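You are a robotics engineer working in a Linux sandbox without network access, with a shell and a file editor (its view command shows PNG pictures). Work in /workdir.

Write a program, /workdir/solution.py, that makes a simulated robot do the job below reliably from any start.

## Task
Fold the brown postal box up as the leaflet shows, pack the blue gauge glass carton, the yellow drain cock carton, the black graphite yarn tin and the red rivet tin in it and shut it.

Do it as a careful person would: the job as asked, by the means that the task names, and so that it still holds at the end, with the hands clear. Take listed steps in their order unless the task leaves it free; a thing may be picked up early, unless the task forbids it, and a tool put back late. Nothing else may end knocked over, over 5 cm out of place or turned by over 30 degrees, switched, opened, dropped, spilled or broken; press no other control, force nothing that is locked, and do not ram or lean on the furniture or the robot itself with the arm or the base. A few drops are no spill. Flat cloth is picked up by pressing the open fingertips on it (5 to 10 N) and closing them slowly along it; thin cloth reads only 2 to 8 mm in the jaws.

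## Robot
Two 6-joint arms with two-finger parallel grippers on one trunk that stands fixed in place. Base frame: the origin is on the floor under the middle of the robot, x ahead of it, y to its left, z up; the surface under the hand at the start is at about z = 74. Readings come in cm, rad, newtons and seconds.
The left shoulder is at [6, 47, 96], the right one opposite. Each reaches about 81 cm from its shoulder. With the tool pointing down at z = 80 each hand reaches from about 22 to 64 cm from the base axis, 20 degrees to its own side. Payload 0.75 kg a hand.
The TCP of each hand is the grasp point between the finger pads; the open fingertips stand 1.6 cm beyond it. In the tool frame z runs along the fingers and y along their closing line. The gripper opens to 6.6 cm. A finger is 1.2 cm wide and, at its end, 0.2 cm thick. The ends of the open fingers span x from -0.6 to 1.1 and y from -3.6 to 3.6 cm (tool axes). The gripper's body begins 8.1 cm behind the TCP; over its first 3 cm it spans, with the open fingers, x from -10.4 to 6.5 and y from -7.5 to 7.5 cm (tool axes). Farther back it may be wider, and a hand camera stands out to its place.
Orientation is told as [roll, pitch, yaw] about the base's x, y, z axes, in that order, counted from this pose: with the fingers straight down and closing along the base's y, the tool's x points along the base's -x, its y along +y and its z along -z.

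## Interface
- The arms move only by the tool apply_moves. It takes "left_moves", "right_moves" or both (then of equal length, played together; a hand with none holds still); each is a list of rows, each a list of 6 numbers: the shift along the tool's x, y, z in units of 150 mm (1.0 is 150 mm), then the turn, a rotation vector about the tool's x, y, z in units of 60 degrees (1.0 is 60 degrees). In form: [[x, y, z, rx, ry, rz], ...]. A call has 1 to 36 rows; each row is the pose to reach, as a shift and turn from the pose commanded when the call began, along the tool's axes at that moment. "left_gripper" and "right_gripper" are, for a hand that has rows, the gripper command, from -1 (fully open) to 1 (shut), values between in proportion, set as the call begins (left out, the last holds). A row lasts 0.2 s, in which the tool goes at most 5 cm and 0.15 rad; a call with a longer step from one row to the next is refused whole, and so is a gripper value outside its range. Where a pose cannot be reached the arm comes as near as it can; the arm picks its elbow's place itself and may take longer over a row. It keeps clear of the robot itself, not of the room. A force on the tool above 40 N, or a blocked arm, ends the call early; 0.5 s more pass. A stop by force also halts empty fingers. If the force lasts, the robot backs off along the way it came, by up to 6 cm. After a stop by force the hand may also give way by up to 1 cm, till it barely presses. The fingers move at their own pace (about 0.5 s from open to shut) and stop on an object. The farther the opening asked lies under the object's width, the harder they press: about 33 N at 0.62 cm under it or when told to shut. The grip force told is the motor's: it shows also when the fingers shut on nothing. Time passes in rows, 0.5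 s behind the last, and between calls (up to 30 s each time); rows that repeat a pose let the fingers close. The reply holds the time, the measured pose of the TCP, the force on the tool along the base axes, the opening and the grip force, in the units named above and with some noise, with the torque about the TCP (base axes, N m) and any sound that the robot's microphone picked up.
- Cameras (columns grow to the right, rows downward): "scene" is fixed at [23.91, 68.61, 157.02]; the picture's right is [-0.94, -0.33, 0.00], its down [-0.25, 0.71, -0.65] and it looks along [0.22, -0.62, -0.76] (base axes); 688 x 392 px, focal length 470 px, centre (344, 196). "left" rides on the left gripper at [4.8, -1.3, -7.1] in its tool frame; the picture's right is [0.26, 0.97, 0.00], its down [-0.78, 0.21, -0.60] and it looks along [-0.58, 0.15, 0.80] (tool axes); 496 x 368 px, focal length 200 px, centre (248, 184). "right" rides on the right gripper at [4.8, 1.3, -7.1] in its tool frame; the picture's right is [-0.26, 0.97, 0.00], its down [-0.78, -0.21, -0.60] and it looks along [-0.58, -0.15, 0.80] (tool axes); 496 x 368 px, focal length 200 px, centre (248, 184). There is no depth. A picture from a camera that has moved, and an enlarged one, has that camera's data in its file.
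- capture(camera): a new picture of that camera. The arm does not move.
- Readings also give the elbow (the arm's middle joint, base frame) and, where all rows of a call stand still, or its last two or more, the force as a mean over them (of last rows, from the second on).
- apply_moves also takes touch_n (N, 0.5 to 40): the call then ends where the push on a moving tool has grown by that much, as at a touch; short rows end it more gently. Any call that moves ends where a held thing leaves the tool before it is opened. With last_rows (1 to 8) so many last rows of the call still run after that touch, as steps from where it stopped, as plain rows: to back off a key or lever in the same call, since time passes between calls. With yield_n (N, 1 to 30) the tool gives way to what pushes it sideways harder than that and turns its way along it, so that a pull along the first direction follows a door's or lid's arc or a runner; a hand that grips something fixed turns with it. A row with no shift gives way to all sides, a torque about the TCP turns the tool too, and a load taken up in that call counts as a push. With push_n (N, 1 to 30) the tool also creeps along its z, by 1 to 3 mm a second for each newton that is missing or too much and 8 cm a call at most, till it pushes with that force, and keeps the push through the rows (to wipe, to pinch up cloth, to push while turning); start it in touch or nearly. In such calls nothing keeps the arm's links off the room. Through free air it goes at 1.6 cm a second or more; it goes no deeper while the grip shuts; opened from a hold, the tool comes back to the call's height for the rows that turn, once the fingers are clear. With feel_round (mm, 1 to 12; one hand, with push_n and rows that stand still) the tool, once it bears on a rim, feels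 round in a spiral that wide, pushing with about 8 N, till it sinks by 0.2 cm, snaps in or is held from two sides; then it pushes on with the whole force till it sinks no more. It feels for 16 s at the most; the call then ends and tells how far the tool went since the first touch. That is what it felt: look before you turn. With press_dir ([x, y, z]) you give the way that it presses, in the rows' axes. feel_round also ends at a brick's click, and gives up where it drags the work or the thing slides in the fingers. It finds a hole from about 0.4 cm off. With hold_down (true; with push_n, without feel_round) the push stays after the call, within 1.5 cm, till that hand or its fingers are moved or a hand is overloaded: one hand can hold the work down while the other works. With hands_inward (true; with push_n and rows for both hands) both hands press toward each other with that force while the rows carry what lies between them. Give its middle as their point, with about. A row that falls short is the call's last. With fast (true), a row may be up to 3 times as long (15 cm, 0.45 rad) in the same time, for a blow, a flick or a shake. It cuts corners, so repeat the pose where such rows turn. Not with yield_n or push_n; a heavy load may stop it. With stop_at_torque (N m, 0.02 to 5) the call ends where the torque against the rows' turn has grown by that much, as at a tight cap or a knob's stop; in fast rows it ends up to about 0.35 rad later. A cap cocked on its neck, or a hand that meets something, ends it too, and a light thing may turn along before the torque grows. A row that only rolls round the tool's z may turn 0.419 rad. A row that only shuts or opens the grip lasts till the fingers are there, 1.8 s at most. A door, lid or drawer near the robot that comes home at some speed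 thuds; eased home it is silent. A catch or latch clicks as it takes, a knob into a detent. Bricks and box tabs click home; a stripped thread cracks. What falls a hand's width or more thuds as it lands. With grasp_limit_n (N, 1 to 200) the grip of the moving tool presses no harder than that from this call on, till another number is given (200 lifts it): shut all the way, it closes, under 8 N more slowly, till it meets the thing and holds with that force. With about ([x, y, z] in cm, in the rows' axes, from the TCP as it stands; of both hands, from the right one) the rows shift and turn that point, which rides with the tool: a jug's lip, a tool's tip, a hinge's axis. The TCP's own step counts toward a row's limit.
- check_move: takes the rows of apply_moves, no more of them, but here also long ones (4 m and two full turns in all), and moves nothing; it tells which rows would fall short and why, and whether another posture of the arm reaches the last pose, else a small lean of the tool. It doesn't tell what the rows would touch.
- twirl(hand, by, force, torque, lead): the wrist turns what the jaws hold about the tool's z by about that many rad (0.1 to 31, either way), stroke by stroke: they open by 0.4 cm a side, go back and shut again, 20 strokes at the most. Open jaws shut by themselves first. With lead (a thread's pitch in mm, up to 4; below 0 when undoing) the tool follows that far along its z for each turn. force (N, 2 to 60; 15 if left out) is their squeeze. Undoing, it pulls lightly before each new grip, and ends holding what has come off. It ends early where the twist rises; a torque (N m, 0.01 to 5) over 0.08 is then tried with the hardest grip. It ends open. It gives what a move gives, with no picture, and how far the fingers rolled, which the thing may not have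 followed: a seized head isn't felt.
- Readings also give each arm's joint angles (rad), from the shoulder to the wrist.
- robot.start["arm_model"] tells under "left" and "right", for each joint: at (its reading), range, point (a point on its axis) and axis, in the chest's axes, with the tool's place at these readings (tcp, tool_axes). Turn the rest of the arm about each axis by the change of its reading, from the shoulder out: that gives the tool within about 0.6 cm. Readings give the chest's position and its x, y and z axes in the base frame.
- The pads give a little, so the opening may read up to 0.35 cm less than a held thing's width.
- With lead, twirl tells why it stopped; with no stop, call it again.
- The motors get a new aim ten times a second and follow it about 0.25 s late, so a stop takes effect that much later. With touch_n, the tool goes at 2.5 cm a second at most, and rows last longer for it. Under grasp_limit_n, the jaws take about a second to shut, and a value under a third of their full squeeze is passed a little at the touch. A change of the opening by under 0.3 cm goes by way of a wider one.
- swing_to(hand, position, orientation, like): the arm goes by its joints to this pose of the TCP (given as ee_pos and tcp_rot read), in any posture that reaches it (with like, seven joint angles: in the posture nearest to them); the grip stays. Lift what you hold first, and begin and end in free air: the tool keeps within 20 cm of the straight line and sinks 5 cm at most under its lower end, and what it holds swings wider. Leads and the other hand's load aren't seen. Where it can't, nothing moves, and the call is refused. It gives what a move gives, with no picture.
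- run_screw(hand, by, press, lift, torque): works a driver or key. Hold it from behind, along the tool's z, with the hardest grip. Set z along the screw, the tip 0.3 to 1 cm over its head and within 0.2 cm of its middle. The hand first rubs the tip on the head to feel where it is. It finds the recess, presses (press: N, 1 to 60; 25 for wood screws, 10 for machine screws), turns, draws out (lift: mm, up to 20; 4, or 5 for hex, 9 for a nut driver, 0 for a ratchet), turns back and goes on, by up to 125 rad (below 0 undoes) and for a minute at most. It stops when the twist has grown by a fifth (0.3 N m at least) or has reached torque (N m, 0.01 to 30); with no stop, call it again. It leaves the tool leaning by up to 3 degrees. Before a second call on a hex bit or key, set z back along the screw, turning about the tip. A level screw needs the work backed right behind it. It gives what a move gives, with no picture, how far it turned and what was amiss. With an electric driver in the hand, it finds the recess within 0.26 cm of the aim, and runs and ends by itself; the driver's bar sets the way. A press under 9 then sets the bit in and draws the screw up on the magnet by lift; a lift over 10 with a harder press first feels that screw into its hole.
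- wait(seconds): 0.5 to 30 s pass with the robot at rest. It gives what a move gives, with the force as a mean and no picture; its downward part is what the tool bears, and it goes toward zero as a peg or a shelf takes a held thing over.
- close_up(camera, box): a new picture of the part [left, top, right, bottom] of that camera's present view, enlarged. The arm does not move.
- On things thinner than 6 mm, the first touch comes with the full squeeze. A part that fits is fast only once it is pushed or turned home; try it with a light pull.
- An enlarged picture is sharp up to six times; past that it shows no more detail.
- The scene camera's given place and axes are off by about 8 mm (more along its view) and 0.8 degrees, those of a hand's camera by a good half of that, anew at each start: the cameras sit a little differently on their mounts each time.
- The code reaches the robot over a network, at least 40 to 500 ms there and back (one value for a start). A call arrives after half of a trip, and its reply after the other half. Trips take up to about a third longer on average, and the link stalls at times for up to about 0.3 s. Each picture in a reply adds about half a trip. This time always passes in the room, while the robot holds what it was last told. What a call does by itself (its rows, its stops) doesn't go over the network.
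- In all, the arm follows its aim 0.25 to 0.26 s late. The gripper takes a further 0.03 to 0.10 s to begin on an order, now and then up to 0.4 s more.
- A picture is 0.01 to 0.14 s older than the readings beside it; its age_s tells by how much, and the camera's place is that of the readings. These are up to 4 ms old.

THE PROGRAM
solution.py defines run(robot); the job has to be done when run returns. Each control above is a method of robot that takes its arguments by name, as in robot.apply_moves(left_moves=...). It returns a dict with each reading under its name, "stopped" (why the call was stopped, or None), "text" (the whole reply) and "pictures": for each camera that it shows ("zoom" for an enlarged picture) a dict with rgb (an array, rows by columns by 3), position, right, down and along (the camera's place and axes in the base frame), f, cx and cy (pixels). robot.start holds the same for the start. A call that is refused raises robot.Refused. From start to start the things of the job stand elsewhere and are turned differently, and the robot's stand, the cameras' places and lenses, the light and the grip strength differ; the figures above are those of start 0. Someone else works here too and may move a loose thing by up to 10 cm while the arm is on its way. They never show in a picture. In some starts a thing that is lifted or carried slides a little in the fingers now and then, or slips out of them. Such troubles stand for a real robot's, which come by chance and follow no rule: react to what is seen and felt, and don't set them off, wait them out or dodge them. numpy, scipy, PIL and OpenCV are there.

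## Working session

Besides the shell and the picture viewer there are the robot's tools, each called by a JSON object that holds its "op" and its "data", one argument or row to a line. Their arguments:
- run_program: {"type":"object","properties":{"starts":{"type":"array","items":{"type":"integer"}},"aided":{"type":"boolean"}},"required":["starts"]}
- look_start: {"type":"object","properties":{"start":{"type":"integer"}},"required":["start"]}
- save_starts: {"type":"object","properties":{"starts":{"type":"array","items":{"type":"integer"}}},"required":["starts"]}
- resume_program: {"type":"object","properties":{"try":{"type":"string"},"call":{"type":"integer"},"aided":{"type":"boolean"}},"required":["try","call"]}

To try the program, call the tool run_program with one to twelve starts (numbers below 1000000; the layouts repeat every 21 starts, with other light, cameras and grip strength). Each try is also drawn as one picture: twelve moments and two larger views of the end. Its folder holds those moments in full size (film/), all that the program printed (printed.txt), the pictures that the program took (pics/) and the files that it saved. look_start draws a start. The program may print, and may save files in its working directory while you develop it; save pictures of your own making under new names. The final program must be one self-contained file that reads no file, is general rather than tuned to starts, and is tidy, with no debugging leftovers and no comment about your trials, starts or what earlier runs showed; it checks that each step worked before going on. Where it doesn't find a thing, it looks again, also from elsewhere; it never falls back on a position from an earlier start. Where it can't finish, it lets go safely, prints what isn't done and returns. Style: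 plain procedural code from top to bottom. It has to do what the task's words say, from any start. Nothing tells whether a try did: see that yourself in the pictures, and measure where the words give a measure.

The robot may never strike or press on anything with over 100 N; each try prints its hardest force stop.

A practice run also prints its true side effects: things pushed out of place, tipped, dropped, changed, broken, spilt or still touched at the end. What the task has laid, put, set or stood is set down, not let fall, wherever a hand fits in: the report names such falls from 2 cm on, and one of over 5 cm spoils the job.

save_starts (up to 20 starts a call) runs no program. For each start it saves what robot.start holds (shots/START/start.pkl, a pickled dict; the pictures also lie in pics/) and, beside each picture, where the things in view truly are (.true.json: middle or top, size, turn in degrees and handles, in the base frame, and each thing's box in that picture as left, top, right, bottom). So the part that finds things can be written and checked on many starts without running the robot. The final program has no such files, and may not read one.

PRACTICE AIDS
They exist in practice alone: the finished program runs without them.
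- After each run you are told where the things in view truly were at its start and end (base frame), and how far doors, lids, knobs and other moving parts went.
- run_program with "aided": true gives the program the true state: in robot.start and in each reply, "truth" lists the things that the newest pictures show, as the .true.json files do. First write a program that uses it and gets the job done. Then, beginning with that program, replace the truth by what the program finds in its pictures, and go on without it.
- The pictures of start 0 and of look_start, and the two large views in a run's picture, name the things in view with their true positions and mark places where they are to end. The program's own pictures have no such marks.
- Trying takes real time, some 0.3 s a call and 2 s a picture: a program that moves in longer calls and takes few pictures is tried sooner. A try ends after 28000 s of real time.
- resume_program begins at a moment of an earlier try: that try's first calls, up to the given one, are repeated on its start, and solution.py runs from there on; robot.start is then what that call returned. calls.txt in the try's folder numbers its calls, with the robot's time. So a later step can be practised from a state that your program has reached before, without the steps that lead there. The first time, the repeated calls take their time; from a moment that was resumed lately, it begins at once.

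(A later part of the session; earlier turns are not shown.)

```bash
cd /workdir; wc -l dev/v3/*.py; cat dev/v3/d_steps.py
```

```text
  201 dev/v3/a_model.py
  270 dev/v3/b_arms.py
  346 dev/v3/c_vision.py
   28 dev/v3/col.py
  622 dev/v3/d_steps.py
    0 dev/v3/e.py
  296 dev/v3/e_pack.py
   25 dev/v3/evi.py
   19 dev/v3/off.py
    8 dev/v3/reloc.py
   16 dev/v3/show.py
  101 dev/v3/y_dev.py
 1932 total


# ---------------------------------------------------------------- finding the box

def begin(robot):
    start = robot.start
    state['scene place'] = start['pictures']['scene']['position']
    state.update(robot=robot, chest=np.array(start['chest position'], float),
                 arms={hand: {key: np.array(value, float) for key, value in start['arm_model'][hand].items()}
                       for hand in HANDS},
                 errors={camera: np.zeros(len(spread)) for camera, spread in ERROR_SPREAD.items()},
                 gains={camera: np.ones(3) for camera in ERROR_SPREAD})
    note(start)
    for hand in HANDS:
        take_up(hand)
    for camera in ERROR_SPREAD:
        state['gains'][camera] = colour_gains(view_of(camera, start['pictures'][camera]))


def view_from(hand, target, azimuth, lean, camera, distance):
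    """Look at the target with the fingers leaning toward azimuth, or as near to that as the arm reaches."""
    toward = unit((target - SHOULDER[hand]) * [1, 1, 0])
    for share in np.arange(0, 1.01, 0.1):
        R = axes((1 - share) * leaning(level(azimuth), lean) + share * leaning(toward, 50), level(camera))
        pose = target - R @ (distance * unit([-0.35, 0, 1]) + [4.8, 0, -7.1]), R
        if posture_for(hand, [shifted(pose, 2 * toward)])[1] and pose[0][2] > BENCH + 12:
            swing(hand, pose)
            note(state['robot'].wait(seconds=0.5))
            return [look(hand)]
    return []


def calibrate():
    """Find the flat blank and look at it from many sides, to learn how far arms and cameras are off."""
    for lookout in ('scene', 'scene', 'left', 'scene'):
        park('left')
        park('right')
        state['scene'] = first = look('scene')
        overview = [first] if lookout == 'scene' else view_from(lookout, box_point(BOX, 0, 0), 0, 0, 180, 45) or [first]
        box = refine(search_place(BOX, overview, 18, 60), overview)[0]
        views = [first]
        for way in ((-90, 48, 180, 32), (0, 35, 180, 32), (0, 35, 90, 32), (-90, 15, 90, 32),
                    (90, 30, 180, 30), (180, 15, 180, 34), (-90, 30, -110, 32), (0, 0, 180, 38)):
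            views += view_from('left', box_point(box, 4, 0), *way)
        park('left')
        for way in ((90, 50, -90, 36), (90, 45, 180, 34), (60, 20, 180, 36), (90, 25, -20, 36),
                    (120, 25, -90, 36), (20, 40, -130, 34)):
            views += view_from('right', box_point(box, 2, -6), *way)
        park('right')
        views.append(look('scene'))
        if agreement(box, views[-1:])[0] > 0.8 * agreement(box, [first])[0]:
            box, counts = fit_errors(box, views)
            log('calibrated', angles(box), counts)  #DEV
            good = [view['camera'] for view, count in zip(views, counts) if count > 20]
            if min(good.count(hand) for hand in HANDS) >= 4:
                BOX.update(box)
                return
    raise Failed('the blank was not found')


def box_surroundings():
    return np.vstack([edges_of(BOX, Z)[0] + 5 * way for way in (X, -X, Y, -Y)])


def locate(*flaps):
    """Look where the box is and how these flaps stand; if it is not where it should be, search wider."""
    camera = BOX['yaw'] + (90 if BOX['yaw'] > 45 else -90)
    views = view_from('left', box_point(BOX, 3, 0) + 4 * level(camera), 0, 0, camera, 42)
    views.append(look_closely(box_surroundings()))
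    for distance, degrees in ((3.75, 10), (15, 50)):
        box = fit_box(views, flaps, distance, degrees)
        good, bad = agreement(box, views)
        dev_located(box, views, flaps, f'{good:.0f}/{bad:.0f}')  #DEV
        if good > 40 and bad < 0.4 * good:
            BOX.update(box)
            return
        park('left')
        views.append(look('scene'))
        if opening('right') > 1.5 or state['right'][0][2] > BENCH + 15:
            views += view_from('right', box_point(BOX, 0, 0), 90, 40, -90, 45)
            park('right')
    raise Failed('the box was not found')


def work(what, step, done, *flaps):
    """Do a step, and do it again till it runs through and the pictures show it done."""
    for _ in range(4):
        dev_checkpoint(what)  #DEV
        try:
            step()
            locate(*flaps)
            if done():
                return
        except (Failed, state['robot'].Refused) as trouble:
            print(f'Trying again to {what}: {trouble}')
            log('FAILED', trouble)  #DEV
            clear_hands()
            BOX['tilt'] = 0.0
            locate(*flaps)
    raise Failed(f'could not {what}')


def stands_at(place, distance=2.0, degrees=7):
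    away = np.hypot(BOX['x'] - place['x'], BOX['y'] - place['y'])
    return away < distance and abs(BOX['yaw'] - place['yaw']) < degrees


# ---------------------------------------------------------------- sides and ears

FLAT_PLACE = {'x': 37.0, 'y': 31.0, 'yaw': 0.0}


def hold_pose(u):
    """The right hand's pose with its fingertips on the flat right side, and how far it has to lean."""
    tip = box_point(BOX, u, -12.8, CARD)
    way = unit((tip - SHOULDER['right']) * [1, 1, 0])
    lean = lean_for('right', tip, way, least=30)
    return tip_pose(tip, axes(leaning(way, lean), -way)), lean


def hold_down(u):
    """The right hand presses the right side onto the bench, and goes on pressing."""
    pose = hold_pose(u)[0]
    park('left')
    swing('right', shifted(pose, 10 * Z))
    go('right', shifted(pose, 2 * Z), step=2, width=0, hold=1)
    go('right', shifted(state['right'], pose[0] - measured('right')[0]), step=1.0, hold=1)
    bear_down('right', 20, 7, hold_down=True)
    status('hold', ['right'])  #DEV
    locate('left side')
    if np.abs(in_box(fingertip('right')) - (u, -12.8)).max() > 2.2:
        raise Failed('the right hand has missed the right side')


def edge_pose(u, v, w, skew):
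    """The left hand's pose, open and lying low, with its lower fingertip at this place by the left side."""
    _, U, V = box_axes(moved(BOX, (0, 0), skew))
    return tip_pose(box_point(BOX, u, v, w), axes(leaning(-V, 61), -U), 3.3)


def prising_place():
    """Where along the sides both arms have room to work, and how far askew the left hand has to come."""
    def awkwardness(choice):
        u, skew = choice
        p, R = edge_pose(u, 16.5, 0, skew)
        cramped = max(0, 25 - np.linalg.norm(p - 20 * R[:, 2] - SHOULDER['left'])) + max(0, 28 - p[0])
        bent_back = max(0, -12 - BOX['yaw'] - skew) / 4
        return cramped + bent_back + max(0, hold_pose(u)[1] - 35) / 4 + abs(skew) / 10 + abs(u) / 20

    return min(((u, skew) for u in range(-5, 6) for skew in range(-30, 31, 5)), key=awkwardness)


def slide_to_edge(u, skew):
    """A fingertip of the left hand feels for the bench and glides just over it up to the blank's left edge.
    Pressed on the bench it would stick."""
    V, start = box_axes(BOX)[2], edge_pose(u, 17.0, 0.3, skew)
    swing('left', shifted(start, 8 * Z))
    go('left', shifted(start, 0.5 * Z), step=1.5, hold=1, width=6.6)
    for _ in range(3):
        move('left', shifted(start, -0.9 * Z), step=0.1, touch_n=3)
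        height = fingertip('left', 3.3)[2]
        log(f"  touch {height - BENCH:.2f}")  #DEV
        if height < BENCH + 0.5:
            break
    s = ''  #DEV
    for v in steps(in_box(fingertip('left', 3.3))[1], 14.4, 0.4):
        tip, aim = fingertip('left', 3.3), state['left'][0] + state['left'][1] @ [0.25, 3.3, 1.6]
        sticking = in_box(tip)[1] > max(15.4, in_box(aim)[1] + 0.5)
        rise = 0.15 if sticking else np.clip(height + 0.02 - tip[2], -0.25, 0.1)
        s += f' {in_box(tip)[1]:.2f}/{tip[2] - height:.2f}{"!" * int(sticking)}'  #DEV
        move('left', shifted(state['left'], rise * Z + (v - in_box(aim)[1]) * V), step=0.25)
    log('  glide' + s)  #DEV


def prise_up(u, skew):
    """With the right side held down, a fingertip pushes against the blank's left edge, lifts it by friction
    and buckles the left side, so that its edge stays off the bench."""
    _, U, V = box_axes(BOX)
    slide_to_edge(u, skew)
    push('left', -V, 7, 3)
    edge = fingertip('left', 3.3)
    status(f"poke v={in_box(edge)[1]:.2f} z={edge[2] - BENCH:.2f}", ['left'])  #DEV
    hinge, shift, aim = edge - 25.1 * V, measured('left')[0] - state['left'][0], state['aim']['left']
    touching = state['left'] = shifted(state['left'], shift)
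    aim['command'] = shifted(aim['command'], shift)

    def lifted(angle, inward):
        tip = hinge + (25.1 - inward) * (cos(angle) * V + sin(angle) * Z)
        return shifted(swung(touching, edge, U, -min(angle, 10)), tip - edge)

    move('left', [lifted(angle, max(angle / 20, 0.31 * angle - 2.35)) for angle in range(1, 19)], hold=1)
    for inward in (4.0, 4.8, 5.6, 6.4):
        if np.linalg.norm(fingertip('left', 3.3) - hinge) > 24.0:
            move('left', lifted(18, inward), step=0.3, hold=1)
            status('more', ['left'])  #DEV
    status(f"lifted {np.linalg.norm(fingertip('left', 3.3) - hinge):.1f}", ['left'])  #DEV
    move('left', [lifted(14, 0.5), lifted(9, -1.5), lifted(8, -3), lifted(14, -8)], step=2)


def pinch_pose(box, name, angle, lift, camera, depth=2.8):
    """The hand's pose with a flap between the jaws at this angle, the fingertips depth cm from its crease
    and the crease lift cm above its place."""
    point, out, normal, axis = crease(box, name)
    way = cos(angle) * out + sin(angle) * normal
    return tip_pose(point + lift * Z + depth * way, axes(-way, axis * np.sign(axis @ camera)))


def holds_card(hand):
    return 0.1 < opening(hand) < 1.3


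def take(hand, grasp, what, then=(), width=3.2):
    """Come along the fingers to the grasp and pinch the card there."""
    near, far = (shifted(grasp, -distance * grasp[1][:, 2]) for distance in (4, 9))
    if not posture_for(hand, [far])[1]:
        far = shifted(near, 5 * Z + 2 * unit(SHOULDER[hand] - near[0]))
    swing(hand, far, [grasp, *then])
    go(hand, [near, grasp], step=1.3, width=width, hold=1)
    go(hand, grasp, width=0, hold=3)
    if not holds_card(hand):
        status('not taken', [hand])  #DEV
        raise Failed(f'the {what} is not in the jaws')


def raised(box, tilt, angle, lift, u=0.0, skew=0.0):
    """The left hand's pose at the left side when the floor is tilted about its right crease."""
    _, U, V = box_axes(box)
    p, R = pinch_pose(moved(box, 20.3 * (cos(tilt) - 1) * V + u * U), 'left side', angle, 20.3 * sin(tilt) + lift, -U)
    return swung((p, R), p + R[:, 2], R[:, 1], -skew)


def ways_to(place):
    """The box at even steps on its way to this place."""
    count = int(abs(place['yaw'] - BOX['yaw']) / 15) + 2
    stations = np.linspace([BOX[key] for key in place], list(place.values()), count)
    return [with_values(BOX, place, values) for values in stations]


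def lift_left_side():
    """Prise the left side up, slip a finger under it, and draw the blank by it to where there is room."""
    u, skew = prising_place()
    log('  prising', u, skew)  #DEV
    if BOX['left side'] < 30:
        hold_down(u)
        for _ in range(3):
            if BOX['left side'] < 6:
                prise_up(u, skew)
                locate('left side')
        if BOX['left side'] < 6:
            raise Failed('the left side has not come up')
        slide_to_edge(u, skew)
        V = box_axes(BOX)[2]
        path = [shifted(state['left'], up * Z - inward * V) for inward, up in ((0.8, 0.1), (1.8, 1.3), (2.5, 2.1))]
        go('left', path, step=0.6, hold=1)
        go('left', raised(BOX, 11, 29, 0.3, u, skew), step=0.5, hold=3, width=0)
        status('pinched', ['left'])  #DEV
        if not holds_card('left'):
            raise Failed('the left side is not in the jaws')
        let_go('right', 12)
        park('right')
    else:
        take('left', raised(BOX, 0, BOX['left side'], 0.3, u, skew), 'left side', width=4.0)
    boxes = ways_to(FLAT_PLACE)
    skews = np.linspace(skew, min(skew, 0), len(boxes))
    path = [raised(box, 0, 85, 0.4, u, skew) for box, skew in zip(boxes, skews)]
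    BOX.update(FLAT_PLACE, **{'left side': 50.0})
    go('left', path + [raised(BOX, 0, 100, 0.3, u, skews[-1])], step=1.5, angle=0.09, hold=1)
    status('carried', ['left'])  #DEV
    go('left', raised(BOX, 0, 62, 0.3, u, skews[-1]), hold=1)
    release('left', 4.5)


def crease_right_side():
    """While the right hand holds the right side flat, the left one raises the blank by the other side."""
    hold_down(-5)
    bear_down('right', 12, 3, hold_down=True)
    start = BOX['left side']
    take('left', raised(BOX, 0, start, 0.3), 'left side', width=4.0)
    BOX['right side'] = 26.0
    path = [raised(BOX, tilt, max(start, tilt + 10), -0.2) for tilt in (12, 25, 35, 45, 55, 65, 72)]
    go('left', path, step=2, hold=1)
    status('raised', HANDS)  #DEV
    go('left', [raised(BOX, tilt, 80, 0) for tilt in (55, 40, 25)], step=2.5)
    let_go('right', 16)
    park('right')
    go('left', raised(BOX, 0, 80, 0.8), step=1)


def fold_side(name):
    """Pinch a side, fold it over as far as the gripper's body allows, and let it spring back."""
    def pinch(angle):
        return shifted(pinch_pose(BOX, name, angle, 0.2, -X), -4 * box_axes(BOX)[1] * (name == 'right side'))

    if BOX['right side'] < 14:
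        crease_right_side()
        name, start = 'left side', 80
    else:
        start = max(40, BOX[name])
        take('left', pinch(start), name, [pinch(90), pinch(147)], 4.0)
    BOX[name] = 75.0
    go('left', [pinch(angle) for angle in steps(start, 147, 7)], hold=3)
    status(name, ['left'])  #DEV
    go('left', [pinch(angle) for angle in steps(147, 98, 7)], hold=1)
    release('left', 4.5, 8)


def ear_pose(name, angle, side=None):
    """The hand's pose with an ear between the jaws, the fingers coming down along its crease."""
    point, flat, normal, axis = crease({**BOX, PANELS[name][0]: side} if side else BOX, name)
    up, way = axis * np.sign(axis[2]), cos(angle) * flat + sin(angle) * normal
    return tip_pose(point + 3.6 * way + 0.9 * up, axes(-up, way))


def fold_ear(name, strokes):
    """Roll an ear about its crease. That leans outward meanwhile, so the bench keeps the box from turning along."""
    path = [ear_pose(name, angle, 72) for angle in steps(BOX[name], 160, 6.5)]
    take('left', ear_pose(name, BOX[name]), name, path)
    BOX[name] = 80.0 + 4 * strokes
    go('left', path, hold=5)
    for _ in range(strokes - 1):
        go('left', [ear_pose(name, angle, 72) for angle in np.r_[steps(160, 95, 6.5), steps(95, 160, 6.5)]], hold=5)
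    status(name, ['left'])  #DEV
    go('left', [ear_pose(name, 135, 74), ear_pose(name, 112, 82)], hold=1)
    release('left', 4.5)


# ---------------------------------------------------------------- the front wall

TURNED_PLACE = {'x': 40.0, 'y': 27.0, 'yaw': 90.0}
FRONT = 'front wall', 'wall top', 'inner wall'


def left_hold(box, angle, lift=0.0, side='left side'):
    """The left hand's pose with a side between the jaws, its body slanting toward the box's back."""
    U = box_axes(box)[1]
    point, out, normal, _ = crease(box, side)
    up = cos(angle) * out + sin(angle) * normal
    return tip_pose(point + 3 * U + 1.8 * up + lift * Z, axes(-cos(22) * up - sin(22) * U, -U))


def carry_box(place, side='left side'):
    """The left hand takes the box by a side and slides it to this place."""
    angle = BOX[side]
    path = [left_hold(box, angle + 4, 0.3, side) for box in ways_to(place)]
    take('left', left_hold(BOX, angle, 0, side), side, path)
    BOX.update(place)
    go('left', path + [left_hold(BOX, angle + 4, 0, side)], step=1.3, angle=0.07, hold=1)
    status('carried', ['left'])  #DEV


def slide_box(place):
    """Slide the box to this place: by its right side, if the left one is too close to the robot's trunk."""
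    carry_box(place, 'right side' if BOX['yaw'] > 60 and BOX['x'] < 38.5 else 'left side')
    release('left', 2.5)


def tip_forward():
    """Tip the box forward by an ear: the bench bends the front wall up."""
    name, V = 'left front ear', box_axes(BOX)[2]
    grasp = shifted(ear_pose(name, 88, 86), -0.1 * Z)
    path = [swung(grasp, crease(BOX, 'front wall')[0] + 0.2 * Z, V, -angle) for angle in np.linspace(0, 46, 7)]
    take('left', shifted(ear_pose(name, BOX[name]), -0.4 * Z), name, path)
    BOX['front wall'] = 19.0
    go('left', path, step=2.5, angle=0.09, hold=2)
    status('tipped', ['left'])  #DEV
    go('left', path[-2::-1], step=2.5, hold=1)
    release('left', 2.5)


def pusher(tip, lean, width=0.0, slant=0):
    """The right hand's pose with the back of its far fingertip at tip, leaning as little as it can."""
    _, U, V = box_axes(BOX)
    lean = lean_for('right', tip - width / 2 * U + 21.6 * sin(slant) * V, U, least=lean, reach=57.2)
    R = axes(leaning(U, lean) * cos(slant) - sin(slant) * V, V)
    return tip_pose(tip, R, np.sign(R[:, 1] @ U) * (width / 2 + 0.2))


def at(u, w):
    """The place where the right hand works on the front wall."""
    return box_point(BOX, u, 5.5, w)


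def raise_front_wall():
    """A finger of the right hand lifts the front wall, and the left hand draws the box up against it."""
    carry_box({'x': 41.0, 'y': 24.0, 'yaw': 90.0})
    swing('right', pusher(at(-18.9, 10), 12), [pusher(at(-8, 4), 14)])
    go('right', pusher(at(-18.9, 4), 12), step=1.5, width=0, hold=1)
    trim('right')
    go('right', [pusher(at(u, w), 12) for u, w in ((-18.9, 1.7), (-17.7, 1.7))], step=0.6, hold=1)
    go('right', [pusher(at(u, w), 12) for u, w in ((-17.0, 2.6), (-16.0, 4.1), (-14.7, 5.8))], step=0.6, hold=1)
    status('up', HANDS)  #DEV
    go('right', pusher(at(-14.0, 6.6), 12, 5.8), width=5.8, step=1.5, hold=2)
    BOX['y'] -= 9
    go('left', left_hold(BOX, 78), step=0.8, other=pusher(at(-9.0, 7.5), 10, 5.8), hold=1)
    status('dragged', HANDS)  #DEV
    BOX['x'] -= 3.5
    go('left', left_hold(BOX, 92), angle=0.06, other=pusher(at(-8.6, 7.8), 10, 5.8), hold=1)
    bear_down('left', 14, 5, hold_down=True)
    status('held', HANDS)  #DEV
    views = [look('left'), look_closely(box_surroundings())]
    box = refine(search_place(with_values(BOX, (*FRONT, 'left side'), (78, 8, 7, 91)), views, 3, 7.5), views)[0]
    dev_located(box, views, (), 0)  #DEV
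    BOX.update({key: box[key] for key in ('x', 'y', 'yaw')})


def roll_inner_wall():
    """The far finger rolls the inner wall over the ears, and both fingers come down astride the front wall."""
    def on_inner_wall(angles, far, lean):
        return pusher(on_panel(with_values(BOX, FRONT, angles), 'inner wall', -13.14 - far, 5.5, -CARD / 2), lean, 5.8)

    trim('right')
    go('right', [on_inner_wall(angles, 3.6, 10) for angles in ((88, 15, 10), (90, 30, 20))], step=0.6, hold=1)
    status('bent', HANDS)  #DEV
    go('right', [on_inner_wall(angles, 3.5, 14) for angles in ((90, 44, 34), (90, 54, 42))], step=0.6, hold=1)
    status('over', HANDS)  #DEV
    for u, w, lean, width, slant in ((-3.6, 4.0, 12, 4.9, 0), (-4.1, 3.3, 6, 4.3, 4), (-3.9, 2.4, 0, 4.6, 12),
                                     (-4.6, 1.2, 0, 4.0, 12)):
        shove('right', pusher(at(u, w), lean, width, slant), width=width, step=0.6, hold=1)
        status(f'down {w}', HANDS)  #DEV


def roll_again():
    """The front wall has been rolled before and has sprung back. The near finger pushes it upright
    and keeps it so, while the far one comes down on the inner wall."""
    def near_finger(u, lean, width=4.8, slant=0):
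        return pusher(at(u + (width + 0.2) * cos(lean), 2.4 + (width + 0.2) * sin(lean)), lean, width, slant)

    slide_box({'x': 41.0, 'y': 19.0, 'yaw': 90.0})
    locate('front wall', 'left side', 'right side')
    carry_box({'x': 38.0, 'y': 15.3, 'yaw': 90.0})
    go('left', left_hold(BOX, 92), hold=1)
    bear_down('left', 14, 5, hold_down=True)
    swing('right', shifted(near_finger(-12.5, 45), 9 * Z), [pusher(at(-7, 1), 0, 0, 12)])
    go('right', shifted(near_finger(-12.5, 45), 2 * Z), step=1.5, width=4.8, hold=1)
    trim('right')
    go('right', [near_finger(-12.5, 45), near_finger(-7.4, 45)], step=0.6, hold=2)
    status('upright', HANDS)  #DEV
    for lean, width, slant in ((30, 4.5, 0), (17, 4.0, 5), (4, 3.6, 10)):
        shove('right', near_finger(-7.3, lean, width, slant), width=width, step=0.6, angle=0.07, hold=1)
        status(f'down {lean}', HANDS)  #DEV


def squeeze_front_wall():
    """The jaws squeeze both walls together while the left hand tips the box, so that they press low on
    the inner wall."""
    V = box_axes(BOX)[2]

    def astride(tilt, u, w, **options):
        tip = on_panel({**BOX, 'tilt': tilt * 0.7}, 'base', u, 5.5, w)
        held = swung(left_hold(BOX, 91, 0.4), box_point(BOX, -7.8, 0), V, -tilt)
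        held = swung(held, held[0], V, tilt / 2)
        shove('right', pusher(tip, 0, 0, 12), width=0, step=0.6, hold=4, other=held, **options)
        status(f'astride {u} {tilt}', HANDS)  #DEV

    for _ in range(4):
        shove('right', pusher(at(-7.0, 0.9), 0, 0, 12), width=0, hold=4)
        status('squeezed', HANDS)  #DEV
        if fingertip('right')[2] < BENCH + 2.3 and opening('right') > 1.1:
            astride(12, -7.0, 0.3, grasp_limit_n=13)
            astride(25, -7.1, 0.0)
            astride(25, -7.3, 0.3, grasp_limit_n=200)
            astride(12, -7.2, 0.8)
        if 0.7 < opening('right') <= 1.1:
            return
        shove('right', pusher(at(-5.0, 1.0), 0, 3.4, 12), width=3.4, hold=3, other=left_hold(BOX, 91))
        status('reopened', HANDS)  #DEV
    raise Failed('the inner wall does not go down')


def seat_inner_wall():
    """The jaws drag the inner wall down till its tabs click into the floor. They squeeze less and less,
    so as to slide on the outer wall, and take a new hold higher up if they have slid down in vain."""
    for _ in range(4):
        for squeeze in (15, 13, 11, 9, 7):
            push('right', unit(-Z - 0.35 * box_axes(BOX)[1]), 13, 6, width=0, grasp_limit_n=squeeze)
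            status(f"seated {fingertip('right')[2] - BENCH:.2f}", HANDS)  #DEV
            if 'click' in state['heard']:
                return
        move('right', state['right'], width=1.3, hold=3, grasp_limit_n=200)
        settle('right')
        shove('right', pusher(at(-7.3, 2.2), 0, 0, 12), step=0.6, hold=1, other=left_hold(BOX, 91))
        move('right', state['right'], width=0, hold=4)
        status('new hold', HANDS)  #DEV
    raise Failed('the tabs do not click home')


def fold_front_wall():
    """Raise the front wall, roll the inner wall over the ears, and press it down till it clicks."""
    if BOX['inner wall'] < 30:
        raise_front_wall()
        roll_inner_wall()
    else:
        roll_again()
    BOX.update(zip(FRONT, (52.0, 51.0, 62.0)))  # as it springs back if it is let go too soon
    state['heard'] = ''
    squeeze_front_wall()
    seat_inner_wall()
    BOX.update(zip(FRONT, (90.0, 80.0, 100.0)))
    BOX.update({'left side': 89.0, 'right side': 89.0, 'left front ear': 90.0, 'right front ear': 90.0})
    move('right', state['right'], width=2.5, hold=3, grasp_limit_n=200)
    let_go('right', 10)
    move('left', left_hold(BOX, 90), hold=1)
    release('left', 2.2)
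    park('right')


def press_wall_top():
    """Press the inner wall right down into its slots."""
    U = box_axes(BOX)[1]
    pose = tip_pose(box_point(BOX, -6.85, 0, 5.2), axes(leaning(U, -6), -U))
    swing('left', shifted(pose, 7 * Z))
    go('left', shifted(pose, 1.5 * Z), step=1.5, width=0, hold=1)
    trim('left')
    go('left', shifted(pose, 0.2 * Z), hold=1)
    bear_down('left', 20, 9)
    status('pressed', ['left'])  #DEV
    let_go('left', 12)


# ---------------------------------------------------------------- back wall, wings and tuck flap

PACKING_PLACE = {'x': 38.5, 'y': 15.5, 'yaw': 90.0}


def front_grasp(box):
    """The right hand's pose with the finished front wall between its jaws."""
    _, V, up = panel_frames(box)['base'][0].T
    return tip_pose(on_panel(box, 'base', -7.33, 4, 1.6), axes(-cos(12) * up - sin(12) * V, V))


def hold_front_wall():
    """The right hand holds the box by its front wall, tipped forward a little, as its reach demands."""
    if BOX['tilt'] == 0 or not holds_card('right'):
        tilt = max(12, lean_for('right', box_point(BOX, -7.33, 8.5, 1.6), box_axes(BOX)[1]) + 2)
        take('right', front_grasp({**BOX, 'tilt': tilt}), 'front wall', width=4.5)
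        BOX.update(PACKING_PLACE, tilt=11.0)
        go('right', front_grasp({**BOX, 'tilt': 12}), step=1, hold=1)


def raise_back_wall():
    """The right hand tips the box forward, so that the left gets under the lid and pushes the back wall up."""
    hold_front_wall()
    _, U, V = box_axes(BOX)

    def behind(radius, angle, tilt, lean=60):
        tip = on_panel({**BOX, 'tilt': tilt, 'back wall': angle, 'lid': 0}, 'lid', 7.66 + radius, 3, -0.3)
        return tip_pose(tip, axes(leaning(-U, lean), V))

    go('right', front_grasp({**BOX, 'tilt': 20}), hold=1)
    under = behind(17, -15, 20)
    swing('left', shifted(under, 11 * U + 20 * Z), [under, behind(7, 95, 12, 50)])
    go('left', [shifted(under, 11 * U + 3 * Z), shifted(under, 8 * U), under], step=3, width=0)
    BOX['back wall'] = 39.0
    go('left', [behind(17, angle, 20) for angle in (0, 15, 30, 40)], step=2.5)
    go('left', behind(13, 62, 12), step=2, other=front_grasp({**BOX, 'tilt': 12}))
    status('rising', HANDS)  #DEV
    path = [behind(radius, angle, 12, 55) for radius, angle in ((10, 74), (7.5, 86), (6.5, 100))]
    go('left', path, step=1.2, hold=2)
    status('upright', HANDS)  #DEV
    path = [behind(radius, angle, 12) for radius, angle in ((12, 70), (17, 50), (21, 35), (28, 30))]
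    go('left', path + [shifted(path[-1], 10 * Z)], step=2.5)


def wing_pose(name, angle):
    """The hand's pose with a wing's front end between the jaws, the fingers slanting from along its crease."""
    point, flat, normal, _ = crease(BOX, name)
    ahead, way = panel_frames(BOX)['lid'][0][:, 0], cos(angle) * flat + sin(angle) * normal
    slant = np.interp(angle, [20, 100], [0, 25])
    return point + 3.5 * ahead + 2.8 * way, axes(-cos(slant) * ahead - sin(slant) * way, way)


def fold_wing(name):
    """Roll a wing of the lid right over, twice, so that it stays about upright."""
    hold_front_wall()
    path = [wing_pose(name, angle) for angle in steps(BOX[name], 165, 7)]
    take('left', wing_pose(name, BOX[name]), name, path, 6.0)
    BOX.update({name: 87.0, 'tuck flap': -4.0})
    go('left', path, hold=3)
    go('left', [wing_pose(name, angle) for angle in np.r_[steps(165, 100, 7), steps(100, 165, 7)]], hold=3)
    status(name, HANDS)  #DEV
    go('left', [wing_pose(name, angle) for angle in steps(165, 92, 7)], hold=1)
    release('left', 3.5, 8)


def fold_tuck_flap():
    """Pinch the tuck flap and fold it over, lowering the lid meanwhile to keep clear of the right hand."""
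    hold_front_wall()
    V, start = box_axes(BOX)[2], BOX['tuck flap']

    def pinch(angle, level_till):
        back_wall = np.interp(angle, [level_till, 122], [BOX['back wall'], 24])
        return pinch_pose({**BOX, 'back wall': back_wall, 'lid': -4}, 'tuck flap', angle, 0, V, 1.8)

    path = [pinch(angle, 50) for angle in steps(start, 122, 7)]
    take('left', pinch_pose(BOX, 'tuck flap', start, 0, V, 1.8), 'tuck flap', path, 6.0)
    BOX['tuck flap'] = 64.0
    go('left', path, hold=3)
    status('tuck', HANDS)  #DEV
    go('left', [pinch(angle, 85) for angle in steps(122, 85, 7)], hold=1)
    release('left', 5)
    move('right', front_grasp({**BOX, 'tilt': 7}), hold=1)
    release('right', 3, 12)
    park('right')
    BOX.update({'tilt': 0.0, 'back wall': 34.0})


def fold_box():
    """The leaflet's folds in its order, each with the sign that it is done and the flaps to look at."""
    sides = 'left side', 'right side'
    work('lift the left side', lift_left_side, lambda: BOX['left side'] > 35 and stands_at(FLAT_PLACE), 'left side')
    for name in sides:
        work(f'fold the {name}', lambda: fold_side(name), lambda: BOX[name] > 66, *sides)
    for name, strokes in (('left front ear', 1), ('right front ear', 1), ('left back ear', 3), ('right back ear', 3)):
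        work(f'fold the {name}', lambda: fold_ear(name, strokes), lambda: BOX[name] > 60, name, *sides)
    work('turn the box', lambda: slide_box(TURNED_PLACE), lambda: stands_at(TURNED_PLACE), *sides)
    work('crease the front wall', tip_forward, lambda: BOX['front wall'] > 12, 'front wall', *sides)
    work('fold the front wall', fold_front_wall, lambda: BOX['front wall'] > 80, 'front wall', *sides)
    work('raise the back wall', raise_back_wall, lambda: BOX['back wall'] > 26, 'back wall')
    for name in ('left lid wing', 'right lid wing'):
        work(f'fold the {name}', lambda: fold_wing(name), lambda: BOX[name] > 65, 'back wall', name, 'tuck flap')
    work('fold the tuck flap', fold_tuck_flap, lambda: BOX['tuck flap'] > 45, 'back wall', 'tuck flap')
    work('press the front wall home', press_wall_top, lambda: BOX['front wall'] > 80, 'front wall', 'back wall')
```

```bash
cd /workdir; cat dev/v3/e_pack.py; cat dev/v3/b_arms.py
```

```text
# ---------------------------------------------------------------- packing

def see_item(name, view, near, distance):
    """Find an item about near, and what it stands on: the box's floor, the bench or the board."""
    score, point, yaw = match_item(name, view, near, distance)
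    bench = from_above(view, view['bench'], point, ITEMS[name][0] / 2 + 1).mean()
    height = BENCH + CARD if np.all(np.abs(in_box(point)) < (7, 10)) else BENCH if bench > 0.4 else BOARD
    if height != near[2]:
        score, point, yaw = match_item(name, view, np.array([*point[:2], height]), 2)
    dev_item(name, view, score, point, yaw)  #DEV
    return (point, yaw) if score > 0.3 else None


def search_item(name, first=0):
    """Look for an item all over the work place, from the scene camera and from both hands.
    Returns its place and turn, or None."""
    lookouts = [('scene', 36, -2), ('right', 36, -6), ('right', 36, -20), ('left', 38, 14), ('right', 44, -10),
                ('left', 36, 30)]
    for camera, x, y in lookouts[first:] + lookouts[:first]:
        middle = np.array([x, y, BOARD])
        for hand in HANDS:
            if hand != camera:
                park(hand)
        if camera == 'scene':
            views = [look_closely(middle + 24 * np.array([X, -X, Y, -Y]))]
        else:
            views = view_from(camera, middle + 6 * Y, 0, 0, -90, 32)
        for view in views:
            found = see_item(name, view, middle, 22)
            if found:
                return found
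    return None


def free_spot():
    """A bare place on the board or on the bench that both hands reach."""
    views = view_from('right', np.array([33.0, 3.0, BOARD]), 0, 0, -90, 28)

    def merit(spot):
        bare = sum(from_above(view, view['card' if spot[2] == BOARD else 'bench'], spot, 4).mean() for view in views)
        return bare - sum(max(0, item_axes(hand, 'tin', spot, 0)[1] - 12) for hand in HANDS) / 50

    return max((np.array([x, y, z]) for x in range(30, 39) for y in range(-8, 3) for z in (BOARD, BENCH)), key=merit)


def item_axes(hand, name, point, yaw):
    """The hand's axes for taking an item across its width, and how far it has to lean to reach it."""
    toward = unit((point - SHOULDER[hand]) * [1, 1, 0])
    way = level(yaw) * np.sign(level(yaw) @ toward) if 'carton' in name else toward
    lean = lean_for(hand, point + 0.3 * Z, way, reach=55.5)
    return axes(leaning(way, lean), -way), lean


def item_pose(point, R, height=0.0):
    """The pose in which the pads' ends are on the sides of an item that stands so high above point."""
    return point + (1.2 + height) * Z - R @ [0.25, 0, 0.8], R


def hover_pose(point, R, distance):
    """The pose from which the hand's camera has an item in full view."""
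    return shifted(item_pose(point, R), R @ [0.22 * distance, 0, -distance])


def pick(hand, name, point, yaw):
    """Hover over an item, follow it by the hand's camera and take it. Returns where it was, or None."""
    width = ITEMS[name][1]
    R = item_axes(hand, name, point, yaw)[0]
    swing(hand, hover_pose(point, R, 15), [item_pose(point, R)])
    go(hand, state[hand], width=6.6, hold=3)
    found = see_item(name, look(hand), point, 12)
    for _ in range(3):
        if not found or item_axes(hand, name, *found)[1] > 30:
            return None
        point, yaw = found
        R = item_axes(hand, name, point, yaw)[0]
        go(hand, [hover_pose(point, R, 13), hover_pose(point, R, 7)], step=2.5, hold=2)
        found = see_item(name, look(hand), point, 12)
        if found and np.linalg.norm(found[0] - point) < 1.5:
            break
    else:
        return None
    point = found[0]
    go(hand, item_pose(point, R, 2.8), step=1.5, hold=1, width=min(6.6, width + 2.2))
    trim(hand)
    go(hand, item_pose(point, R), step=1, hold=1)
    go(hand, state[hand], width=0, hold=6, grasp_limit_n=16)
    status(f'picked {name}', [hand])  #DEV
    if not width - 0.6 < opening(hand) < width + 0.4:
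        raise Failed(f'the {name} is not in the jaws')
    return point


def put(hand, name, start, goal, way):
    """Carry the held item from start to goal, its length along way, and set it down."""
    R0 = state[hand][1]
    heading = -unit(R0[:, 0] * [1, 1, 0])
    R = turn(Z, np.degrees(np.arctan2(np.cross(heading, way)[2], heading @ way))) @ R0
    height = BENCH + 8.2 if hand == 'left' else BOARD + 4.2  # with room for the item to slide in the jaws
    go(hand, [item_pose(start, R0, height - start[2]), item_pose(goal, R, height - goal[2])], step=2.2, hold=1)
    if opening(hand) < ITEMS[name][1] - 0.8:
        raise Failed(f'the {name} has slipped')
    trim(hand)
    go(hand, item_pose(goal, R, 1.2), step=1.5)
    move(hand, item_pose(goal, R, -0.1), step=0.5, hold=2)
    status(f'put {name}', [hand])  #DEV
    move(hand, state[hand], width=ITEMS[name][1] + 1.3, hold=4, grasp_limit_n=200)
    go(hand, shifted(state[hand], 13 * Z), step=2.5, hold=2)


def pack_item(name, found, lookout):
    """The left hand lays an item in the box; one beyond its reach the right hand first moves nearer.
    Returns whether the item was then seen in its place."""
    set_down = False
    dev_checkpoint(name)  #DEV
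    for _ in range(5):
        try:
            found = found or search_item(name, lookout)
            if not found:
                print(f'The {name} is not to be seen.')
                return False
            point, yaw = found
            hand = 'left' if item_axes('left', name, point, yaw)[1] < 25 else 'right'
            park(OTHER[hand])
            if hand == 'left':
                locate('back wall')
                if set_down and point[2] < BOARD and np.all(np.abs(in_box(point) - ITEMS[name][2:]) < 1.2):
                    return True
                goal, way = box_point(BOX, *ITEMS[name][2:], CARD), -box_axes(BOX)[1]
            else:
                goal = free_spot()
                log('  spot', goal)  #DEV
                way = unit((SHOULDER['left'] - goal) * [1, 1, 0])
            found, set_down = None, False
            start = pick(hand, name, point, yaw)
            if start is not None:
                put(hand, name, start, goal, way)
                found, set_down = see_item(name, look(hand), goal, 6), True
        except (Failed, state['robot'].Refused) as trouble:
            print(f'Trying again to pack the {name}: {trouble}')
            log('FAILED', trouble)  #DEV
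            found = None
            clear_hands()
    return False


def pack():
    """Pack the items, the nearest first. One that gives trouble waits till the others are out of its way,
    and till the box has been drawn away, in case it lies against that."""
    places = {name: search_item(name) for name in ITEMS}
    waiting = sorted(ITEMS, key=lambda name: np.linalg.norm(places[name][0] - SHOULDER['left']) if places[name] else 99)
    for lookout in range(4):
        waiting = [name for name in waiting if not pack_item(name, places.pop(name, None), lookout)]
        if not waiting:
            return
        if lookout == 0:
            locate('back wall')
            work('draw the box away', lambda: slide_box(TURNED_PLACE), lambda: stands_at(TURNED_PLACE), 'back wall')
    raise Failed(f"could not pack the {' and the '.join(waiting)}")


# ---------------------------------------------------------------- shutting the lid

def cradle(back_wall, lid, far=4.6):
    """The left hand's pose with one fingertip so far up the lid and the other behind the back wall."""
    _, U, V = box_axes(BOX)
    bent = {**BOX, 'back wall': back_wall, 'lid': lid}
    upper = on_panel(bent, 'lid', 12.47 + far, 0, -CARD / 2)
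    across = upper - on_panel(bent, 'back wall', 11.07, 0, -CARD / 2)
    R = axes(leaning(-U, min(58, np.degrees(np.arctan2(across[2], -across @ U)))), V)
    return tip_pose(upper, R, np.sign(R[2, 1]) * 2.4)


def lower_lid():
    """A fingertip of the right hand stops the box from sliding, while the left pushes the back wall up
    and brings the lid down till its wings are inside the sides. A lid that has been bent before
    is pushed close to its crease, or it would fold before the wall is up."""
    _, U, V = box_axes(BOX)
    stop = tip_pose(box_point(BOX, -8.0, 2, 2.5), axes(leaning(U, 48), V))
    swing('right', shifted(stop, -4 * U + 8 * Z))
    go('right', [shifted(stop, -2 * U), stop], step=1.5, width=0, hold=1)
    start, lid = BOX['back wall'], BOX['lid']
    if lid < 25:
        under, stations = cradle(start - 12, lid, 13), ((40, 12), (58, 10), (72, 7.7), (84, 5.7))
    else:
        under, stations = shifted(cradle(start, lid, 2.5), 1.5 * U), ((55, 2.3), (72, 2.2), (88, 2.2))
    swing('left', shifted(under, 9 * U + 20 * Z), [under, cradle(90, 40), cradle(90, 90)])
    go('left', [shifted(under, 9 * U + 3 * Z), shifted(under, 4 * U), under], step=3, width=4.6)
    BOX.update({'back wall': 55.0, 'lid': 35.0})
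    go('left', [cradle(max(start, angle), lid, far) for angle, far in stations], step=1.5)
    status('wall up', HANDS)  #DEV
    go('left', [cradle(92, max(lid, angle)) for angle in (15, 30, 40, 50, 60, 65)], step=0.6, angle=0.07, hold=1)
    status('lowered', HANDS)  #DEV


def on_tuck_flap(lid, angle, far, v):
    """A point of the tuck flap's outer face, so far from its crease, when the back wall is upright."""
    return on_panel({**BOX, 'back wall': 90, 'lid': lid, 'tuck flap': angle}, 'tuck flap', 26.72 + far, v, -0.25)


def lid_angle():
    """How far the lid is down: the right hand's camera sees the tuck flap's edge against the dark gap."""
    go('right', [shifted(state['right'], shift * box_axes(BOX)[1] + rise * Z) for shift, rise in ((-2, 0), (-5, 2))],
       step=1.5, hold=2)
    view = look('right')

    def contrast(lid):
        edge = np.array([[on_tuck_flap(lid, BOX['tuck flap'], 3.9, v) for v in np.arange(2.5, 7, 0.5)]])
        above, below = (sample(view['red'], project(view, edge + rise * Z)) for rise in (0.2, -0.2))
        return np.mean((above - below) / (above + below + 20))

    log('   contrast', ' '.join(f'{100 * contrast(a):.0f}' for a in range(54, 77)))  #DEV
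    return max(np.arange(56, 74, 0.5), key=contrast)


def tuck_in():
    """The right fingertip bends the tuck flap in behind the front wall, and the left presses the lid home."""
    U, lid, start = box_axes(BOX)[1], lid_angle(), BOX['tuck flap']
    log('   lid', lid, start, TR['lid']['now'] + TR['back wall']['now'] - 90 if TR else '')  #DEV

    def on_tuck(lid, angle, far):
        return tip_pose(on_tuck_flap(lid, angle, far, 2), state['right'][1])

    first = on_tuck(lid, start, 2.1)
    go('right', shifted(first, -2.5 * U + 0.5 * Z), step=1.5, hold=1)
    go('right', [on_tuck(lid, angle, 2.1) for angle in steps(start - 10, 108, 10)], step=0.5, hold=1)
    status('pushed', HANDS)  #DEV
    go('right', on_tuck(79, 108, 1.9), step=0.5, other=cradle(91, 87), hold=2)
    status('entered', HANDS)  #DEV
    go('right', shifted(state['right'], -3 * U + 2 * Z), other=cradle(91, 90), step=1.5, hold=1)
    go('left', cradle(91, 92), step=0.5, hold=3)
    status('home', HANDS)  #DEV
    go('left', [shifted(state['left'], 3 * U + 6 * Z), shifted(state['left'], 13 * U + 16 * Z)], step=1.5)
    go('right', shifted(state['right'], -4 * U + 8 * Z))
    park('right')
    BOX.update({'back wall': 90.0, 'lid': 90.0, 'tuck flap': 90.0})


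def press_lid():
    """Press the lid's front edge down till it is level with the walls."""
    pose = tip_pose(box_point(BOX, -5.0, 0, 4.95), axes(-Z, -box_axes(BOX)[1]))
    swing('left', shifted(pose, 9 * Z))
    go('left', shifted(pose, 2.5 * Z), step=1.5, width=0, hold=1)
    trim('left')
    go('left', pose, step=0.5, hold=3)
    status('lid pressed', ['left'])  #DEV
    go('left', shifted(pose, 10 * Z))


def draw_box_back():
    """The box has been pushed out of the right hand's reach: the left hand draws it back by its front wall."""
    path = [shifted(front_grasp(box), 0.6 * Z) for box in ways_to(PACKING_PLACE)]
    take('left', front_grasp(BOX), 'front wall', path)
    BOX.update(PACKING_PLACE)
    go('left', path + [front_grasp(BOX)], step=1.3, angle=0.07, hold=1)
    status('drawn', ['left'])  #DEV
    release('left', 3.0)
    locate('back wall')


def is_shut():
    return BOX['lid'] > 80 and BOX['back wall'] > 80


def shut_lid():
    if not stands_at(PACKING_PLACE, 3.0, 10):
        draw_box_back()
    lower_lid()
    tuck_in()
    locate('lid', 'back wall')
    if is_shut():
        press_lid()


def shut():
    work('shut the lid', shut_lid, is_shut, 'lid', 'back wall')


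# ---------------------------------------------------------------- the job

def run(robot):
    begin(robot)
    to_do = {'fold the box': fold_box, 'pack the four things': pack, 'shut the box': shut}
    try:
        calibrate()
        for what, stage in list(to_do.items()):
            stage()
            del to_do[what]
        print('The box is folded, packed and shut.')
    except (Failed, robot.Refused) as trouble:
        print(f"Stopped: {trouble}. Not done: {', '.join(to_do)}.")
    try:
        clear_hands()
    except robot.Refused as trouble:
        print(f'The hands could not be parked: {trouble}')


# ---------------------------------------------------------------- the arms
# Poses are (position, axes) as they truly are. The readings are off by the errors in state['errors'],
# which calibrate() measures: for each camera its shift and turn, and for a hand also its arm's shift
# and the offsets of its joints.

def chain(hand, angles):
    """The TCP's pose at these joint angles, and each joint's place and axis."""
    model = state['arms'][hand]
    R, t, points, ways = np.eye(3), state['chest'], [], []
    for point, axis, zero, angle in zip(model['point'], model['axis'], model['at'], angles):
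        points.append(R @ point + t)
        ways.append(R @ axis)
        Q = rotation(axis * (angle - zero))
        R, t = R @ Q, t + R @ (point - Q @ point)
    return R @ model['tcp'] + t, R @ model['tool_axes'].T, np.array(points), np.array(ways)


def arm_error(hand, angles, errors):
    """(Q, t): what is read at p lies truly at Q p + t."""
    p0, R0 = chain(hand, angles)[:2]
    p1, R1 = chain(hand, angles + errors[9:])[:2]
    Q = R1 @ R0.T
    return Q, p1 + errors[6:9] - Q @ p0


def joints_for(hand, pose, angles):
    """The joint readings that come nearest to a pose, starting from angles, and whether they reach it."""
    errors, (low, high) = state['errors'][hand], state['arms'][hand]['range'].T
    for _ in range(50):
        p, R, points, ways = chain(hand, angles + errors[9:])
        miss = np.r_[(pose[0] - p - errors[6:9]) / 20, rotation_vector(pose[1] @ R.T)]
        if np.linalg.norm(miss) < 2e-3:
            return angles, True
        J = np.hstack([np.cross(ways, p - points) / 20, ways]).T
        change = J.T @ np.linalg.solve(J @ J.T + 1e-3 * np.eye(6), miss)
        angles = np.clip(angles + change * min(1, 0.3 / np.abs(change).max()), low * 0.98, high * 0.98)
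    return angles, False


def between(start, end, count):
    """So many poses at even steps, the last of them the end."""
    w = rotation_vector(start[1].T @ end[1])
    return [(start[0] + (end[0] - start[0]) * share, start[1] @ rotation(w * share))
            for share in np.arange(1, count + 1) / count]


def along(poses, step, angle):
    """The poses, with as many between them as keep each step and turn this small."""
    path = poses[:1]
    for start, end in zip(poses, poses[1:]):
        size = max(np.linalg.norm(end[0] - start[0]) / step,
                   np.linalg.norm(rotation_vector(start[1].T @ end[1])) / angle)
        path += between(start, end, max(1, int(np.ceil(size - 1e-6))))
    return path


def posture_for(hand, poses):
    """The joint readings at the first pose from which the arm follows the rest best, and whether it can."""
    way = poses[0][0] - SHOULDER[hand]
    waist = np.arctan2(way[1], way[0]) * state['arms'][hand]['axis'][0, 2]
    choices = []
    for forearm, roll in ((0, 0), (0, -2), (0, 2), (1.5, -2), (1.5, 1), (-1.5, 2), (-1.5, -1)):
        first = angles = joints_for(hand, poses[0], np.array([waist, 0.4, 0, 1.7, forearm, 1.0, roll]))[0]
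        misses = 0
        for pose in along(poses, 6, 0.4):
            angles, reached = joints_for(hand, pose, angles)
            misses += not reached
        choices.append((misses, abs(first[4]), list(first)))
        if misses == 0 and abs(first[4]) < 1.6:
            break
    misses, _, first = min(choices)
    return np.array(first), misses == 0


def as_read(hand, pose, angles):
    """What the readings show when the hand is truly in this pose."""
    Q, t = arm_error(hand, angles, state['errors'][hand])
    return Q.T @ (pose[0] - t), Q.T @ pose[1]


def joints(hand):
    return np.array(state['reading'][hand + '_joint angles'])


def measured(hand):
    """The hand's true pose, from its readings."""
    reading = state['reading']
    Q, t = arm_error(hand, joints(hand), state['errors'][hand])
    R = Rotation.from_euler('xyz', reading[hand + '_tcp_rot']).as_matrix() @ TOOL_DOWN
    return Q @ reading[hand + '_ee_pos'] + t, Q @ R


def fingertip(hand, y=0.0):
    p, R = measured(hand)
    return p + R @ [0.25, y, 1.6]


def opening(hand):
    return state['reading'][hand + '_gripper_width']


def note(reply):
    """Keep a reply's readings and sounds. Returns why its call was cut short, or None."""
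    state['reading'] = reply
    state['heard'] += ' '.join(line for line in reply['text'].splitlines() if line.startswith('heard'))
    dev_note(reply)  #DEV
    return reply['stopped'] or ('out of reach' if 'out of reach' in reply['text'] else None)


def command_for(hand, pose, angles, drift):
    """The command that brings the soft joints to this pose: it leads each joint by its friction, the way it
    has been moving (drift, -1 to 1), and lifts shoulder and elbow by their sag."""
    p0, R0, points, ways = chain(hand, angles)
    lever = np.cross(ways, p0 - points)[:, 2]
    p1, R1 = chain(hand, angles + (FRICTION + LOAD_FRICTION * np.abs(lever)) * drift + SAG * lever)[:2]
    p, R = as_read(hand, pose, angles)
    return p + p1 - p0 + state['trim'][hand], R1 @ R0.T @ R


def take_up(hand):
    """After a stop the hand is commanded to where it stands."""
    pose = measured(hand)
    state['aim'][hand] = {'command': as_read(hand, pose, joints(hand)), 'drift': np.zeros(7)}
    state[hand] = pose


def aims_along(hand, path):
    """The command for each pose of a path."""
    aims, drift, angles = [], state['aim'][hand]['drift'], joints_for(hand, state[hand], joints(hand))[0]
    for pose in path:
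        last, angles = angles, joints_for(hand, pose, angles)[0]
        drift = np.clip(drift + np.clip((angles - last) * 100, -1, 1), -1, 1)
        aims.append({'pose': pose, 'command': command_for(hand, pose, angles, drift), 'drift': drift})
        dev_row(hand, pose, angles, joints_for(hand, pose, angles)[1])  #DEV
    return aims


def play(paths, **options):
    """Take each hand through its poses, one a row. Returns why the arms were stopped, or None."""
    aims = {hand: aims_along(hand, path) for hand, path in paths.items()}
    for first in range(0, max(map(len, paths.values())), 36):
        for hand in paths:
            (p0, R0), part = state['aim'][hand]['command'], aims[hand][first:first + 36]
            options[hand + '_moves'] = [np.r_[R0.T @ (p - p0) / 15, rotation_vector(R0.T @ R) * 3 / np.pi].tolist()
                                        for p, R in (aim['command'] for aim in part)]
            state[hand], state['aim'][hand] = part[-1]['pose'], part[-1]
        stopped = note(state['robot'].apply_moves(**options))
        goals = {hand: state[hand] for hand in paths}  #DEV
        if stopped:
            for hand in paths:
                take_up(hand)
                dev_moved(hand, goals[hand], options)  #DEV
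            return stopped
        for hand in paths: dev_moved(hand, goals[hand], options)  #DEV
    return None


def move(hand, poses, step=3.5, width=None, hold=0, angle=0.115, other=None, **options):
    """Take a hand through the poses in straight lines, and the other hand to its pose if one is given."""
    paths = {hand: along([state[hand]] + ([poses] if isinstance(poses, tuple) else poses), step, angle)[1:]}
    if other is not None:
        count = max(len(paths[hand]), len(along([state[OTHER[hand]], other], step, angle)) - 1)
        paths = {hand: between(state[hand], poses, count), OTHER[hand]: between(state[OTHER[hand]], other, count)}
    if width is not None:
        options[hand + '_gripper'] = float(np.clip(1 - width / 3.3, -1, 1))
    return play({hand: path + path[-1:] * hold for hand, path in paths.items()}, **options)


def swing(hand, pose, then=()):
    """Go by the joints to a pose in free air, in a posture that suits the poses to come."""
    angles = posture_for(hand, [pose, *then])[0]
    if not posture_for(hand, [pose, *then])[1]: log('  !! no posture', hand, pose[0])  #DEV
    drift, state['trim'][hand] = np.clip((angles - joints(hand)) * 50, -1, 1), np.zeros(3)
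    p, R = command_for(hand, pose, angles, drift)
    orientation = Rotation.from_matrix(R @ TOOL_DOWN).as_euler('xyz')
    note(state['robot'].swing_to(hand=hand, position=p.tolist(), orientation=orientation.tolist(),
                                 like=angles.tolist()))
    state[hand], state['aim'][hand], state['pressing'][hand] = pose, {'command': (p, R), 'drift': drift}, False
    dev_moved(hand, pose, {})  #DEV


def push(hand, way, force, rows, path=None, **options):
    """Creep along way till the hand pushes with that force, and keep that up along the path."""
    way, state['pressing'][hand] = as_read(hand, state[hand], joints(hand))[1].T @ way, True
    return move(hand, path or state[hand], hold=rows, push_n=force, press_dir=way.tolist(), **options)


def bear_down(hand, force, rows, **options):
    """Press straight down. The command creeps the way that the arm gives, or the hand would slide outward."""
    p, _, points, ways = chain(hand, joints(hand))
    motions = np.cross(ways, p - points)
    return push(hand, -unit((SAG * motions[:, 2]) @ motions), force, rows, **options)


def trim(hand):
    """The hand stands in free air: from now on aim off by as much as it misses its place."""
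    state['trim'][hand] = np.clip(state['trim'][hand] + state[hand][0] - measured(hand)[0], -2.5, 2.5)


def lean_for(hand, tip, way, least=0.0, reach=56.5):
    """The least lean of the fingers toward way, in degrees, with which the wrist is within reach."""
    for lean in np.arange(least, 66, 1.0):
        wrist = tip - 21.6 * (sin(lean) * way - cos(lean) * Z)
        if np.linalg.norm(wrist - SHOULDER[hand]) < reach:
            break
    return lean


def go(hand, poses, **options):
    """A move that has to run through."""
    stopped = move(hand, poses, **options)
    if stopped:
        raise Failed(f'the {hand} hand was stopped: {stopped}')


def shove(hand, pose, **options):
    """Go to a pose with card between the jaws that is not meant to stay there."""
    for _ in range(3):
        if 'left the tool' not in (move(hand, pose, **options) or ''):
            break


def settle(hand):
    """A hand's command creeps on by an unknown way while it presses: set it to where the hand stands."""
    try:
        swing(hand, measured(hand))
    except state['robot'].Refused:
        take_up(hand)


def let_go(hand, rise):
    """Lift a pressing hand off."""
    move(hand, shifted(state[hand], rise * Z), step=2.5)
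    settle(hand)


def release(hand, width, back=7.0):
    """Open the jaws and draw back along the fingers."""
    if state['pressing'].get(hand):
        settle(hand)
    move(hand, state[hand], width=width, hold=2)
    move(hand, shifted(state[hand], -back * state[hand][1][:, 2]), step=2)


def park(hand):
    """Take a hand out of the way of the work and of the scene camera."""
    x, y, _ = state['scene place']
    right = [20.0, -24.0, 108.0] if x > 12 and y < 0 else [32.0, -30.0, 98.0]
    pose = np.array([22.0, 30.0, 108.0] if hand == 'left' else right), TOOL_DOWN
    if np.linalg.norm(state[hand][0] - pose[0]) > 0.1:
        swing(hand, pose)


def clear_hands():
    """Set down a held item, let go of the card, draw back along the fingers and park."""
    for hand in HANDS:
        if opening(hand) > 2.5 and state['reading'][hand + '_grip_force'] > 8:
            low = shifted(state[hand], (BENCH + 2 - state[hand][0][2]) * Z)
            for _ in range(3):  # the joints' friction may pass for a touch
                move(hand, low, step=0.5, touch_n=10)
                status(f'lowered {measured(hand)[0][2]:.1f}', [hand])  #DEV
            move(hand, state[hand], width=6.6, hold=4, grasp_limit_n=200)
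        if state['pressing'].get(hand) and opening(hand) < 0.1:
            let_go(hand, 14)
        elif measured(hand)[0][2] < BENCH + 22:
            release(hand, max(opening(hand), 3.0), 8)
            move(hand, shifted(state[hand], 8 * Z))
        park(hand)
```

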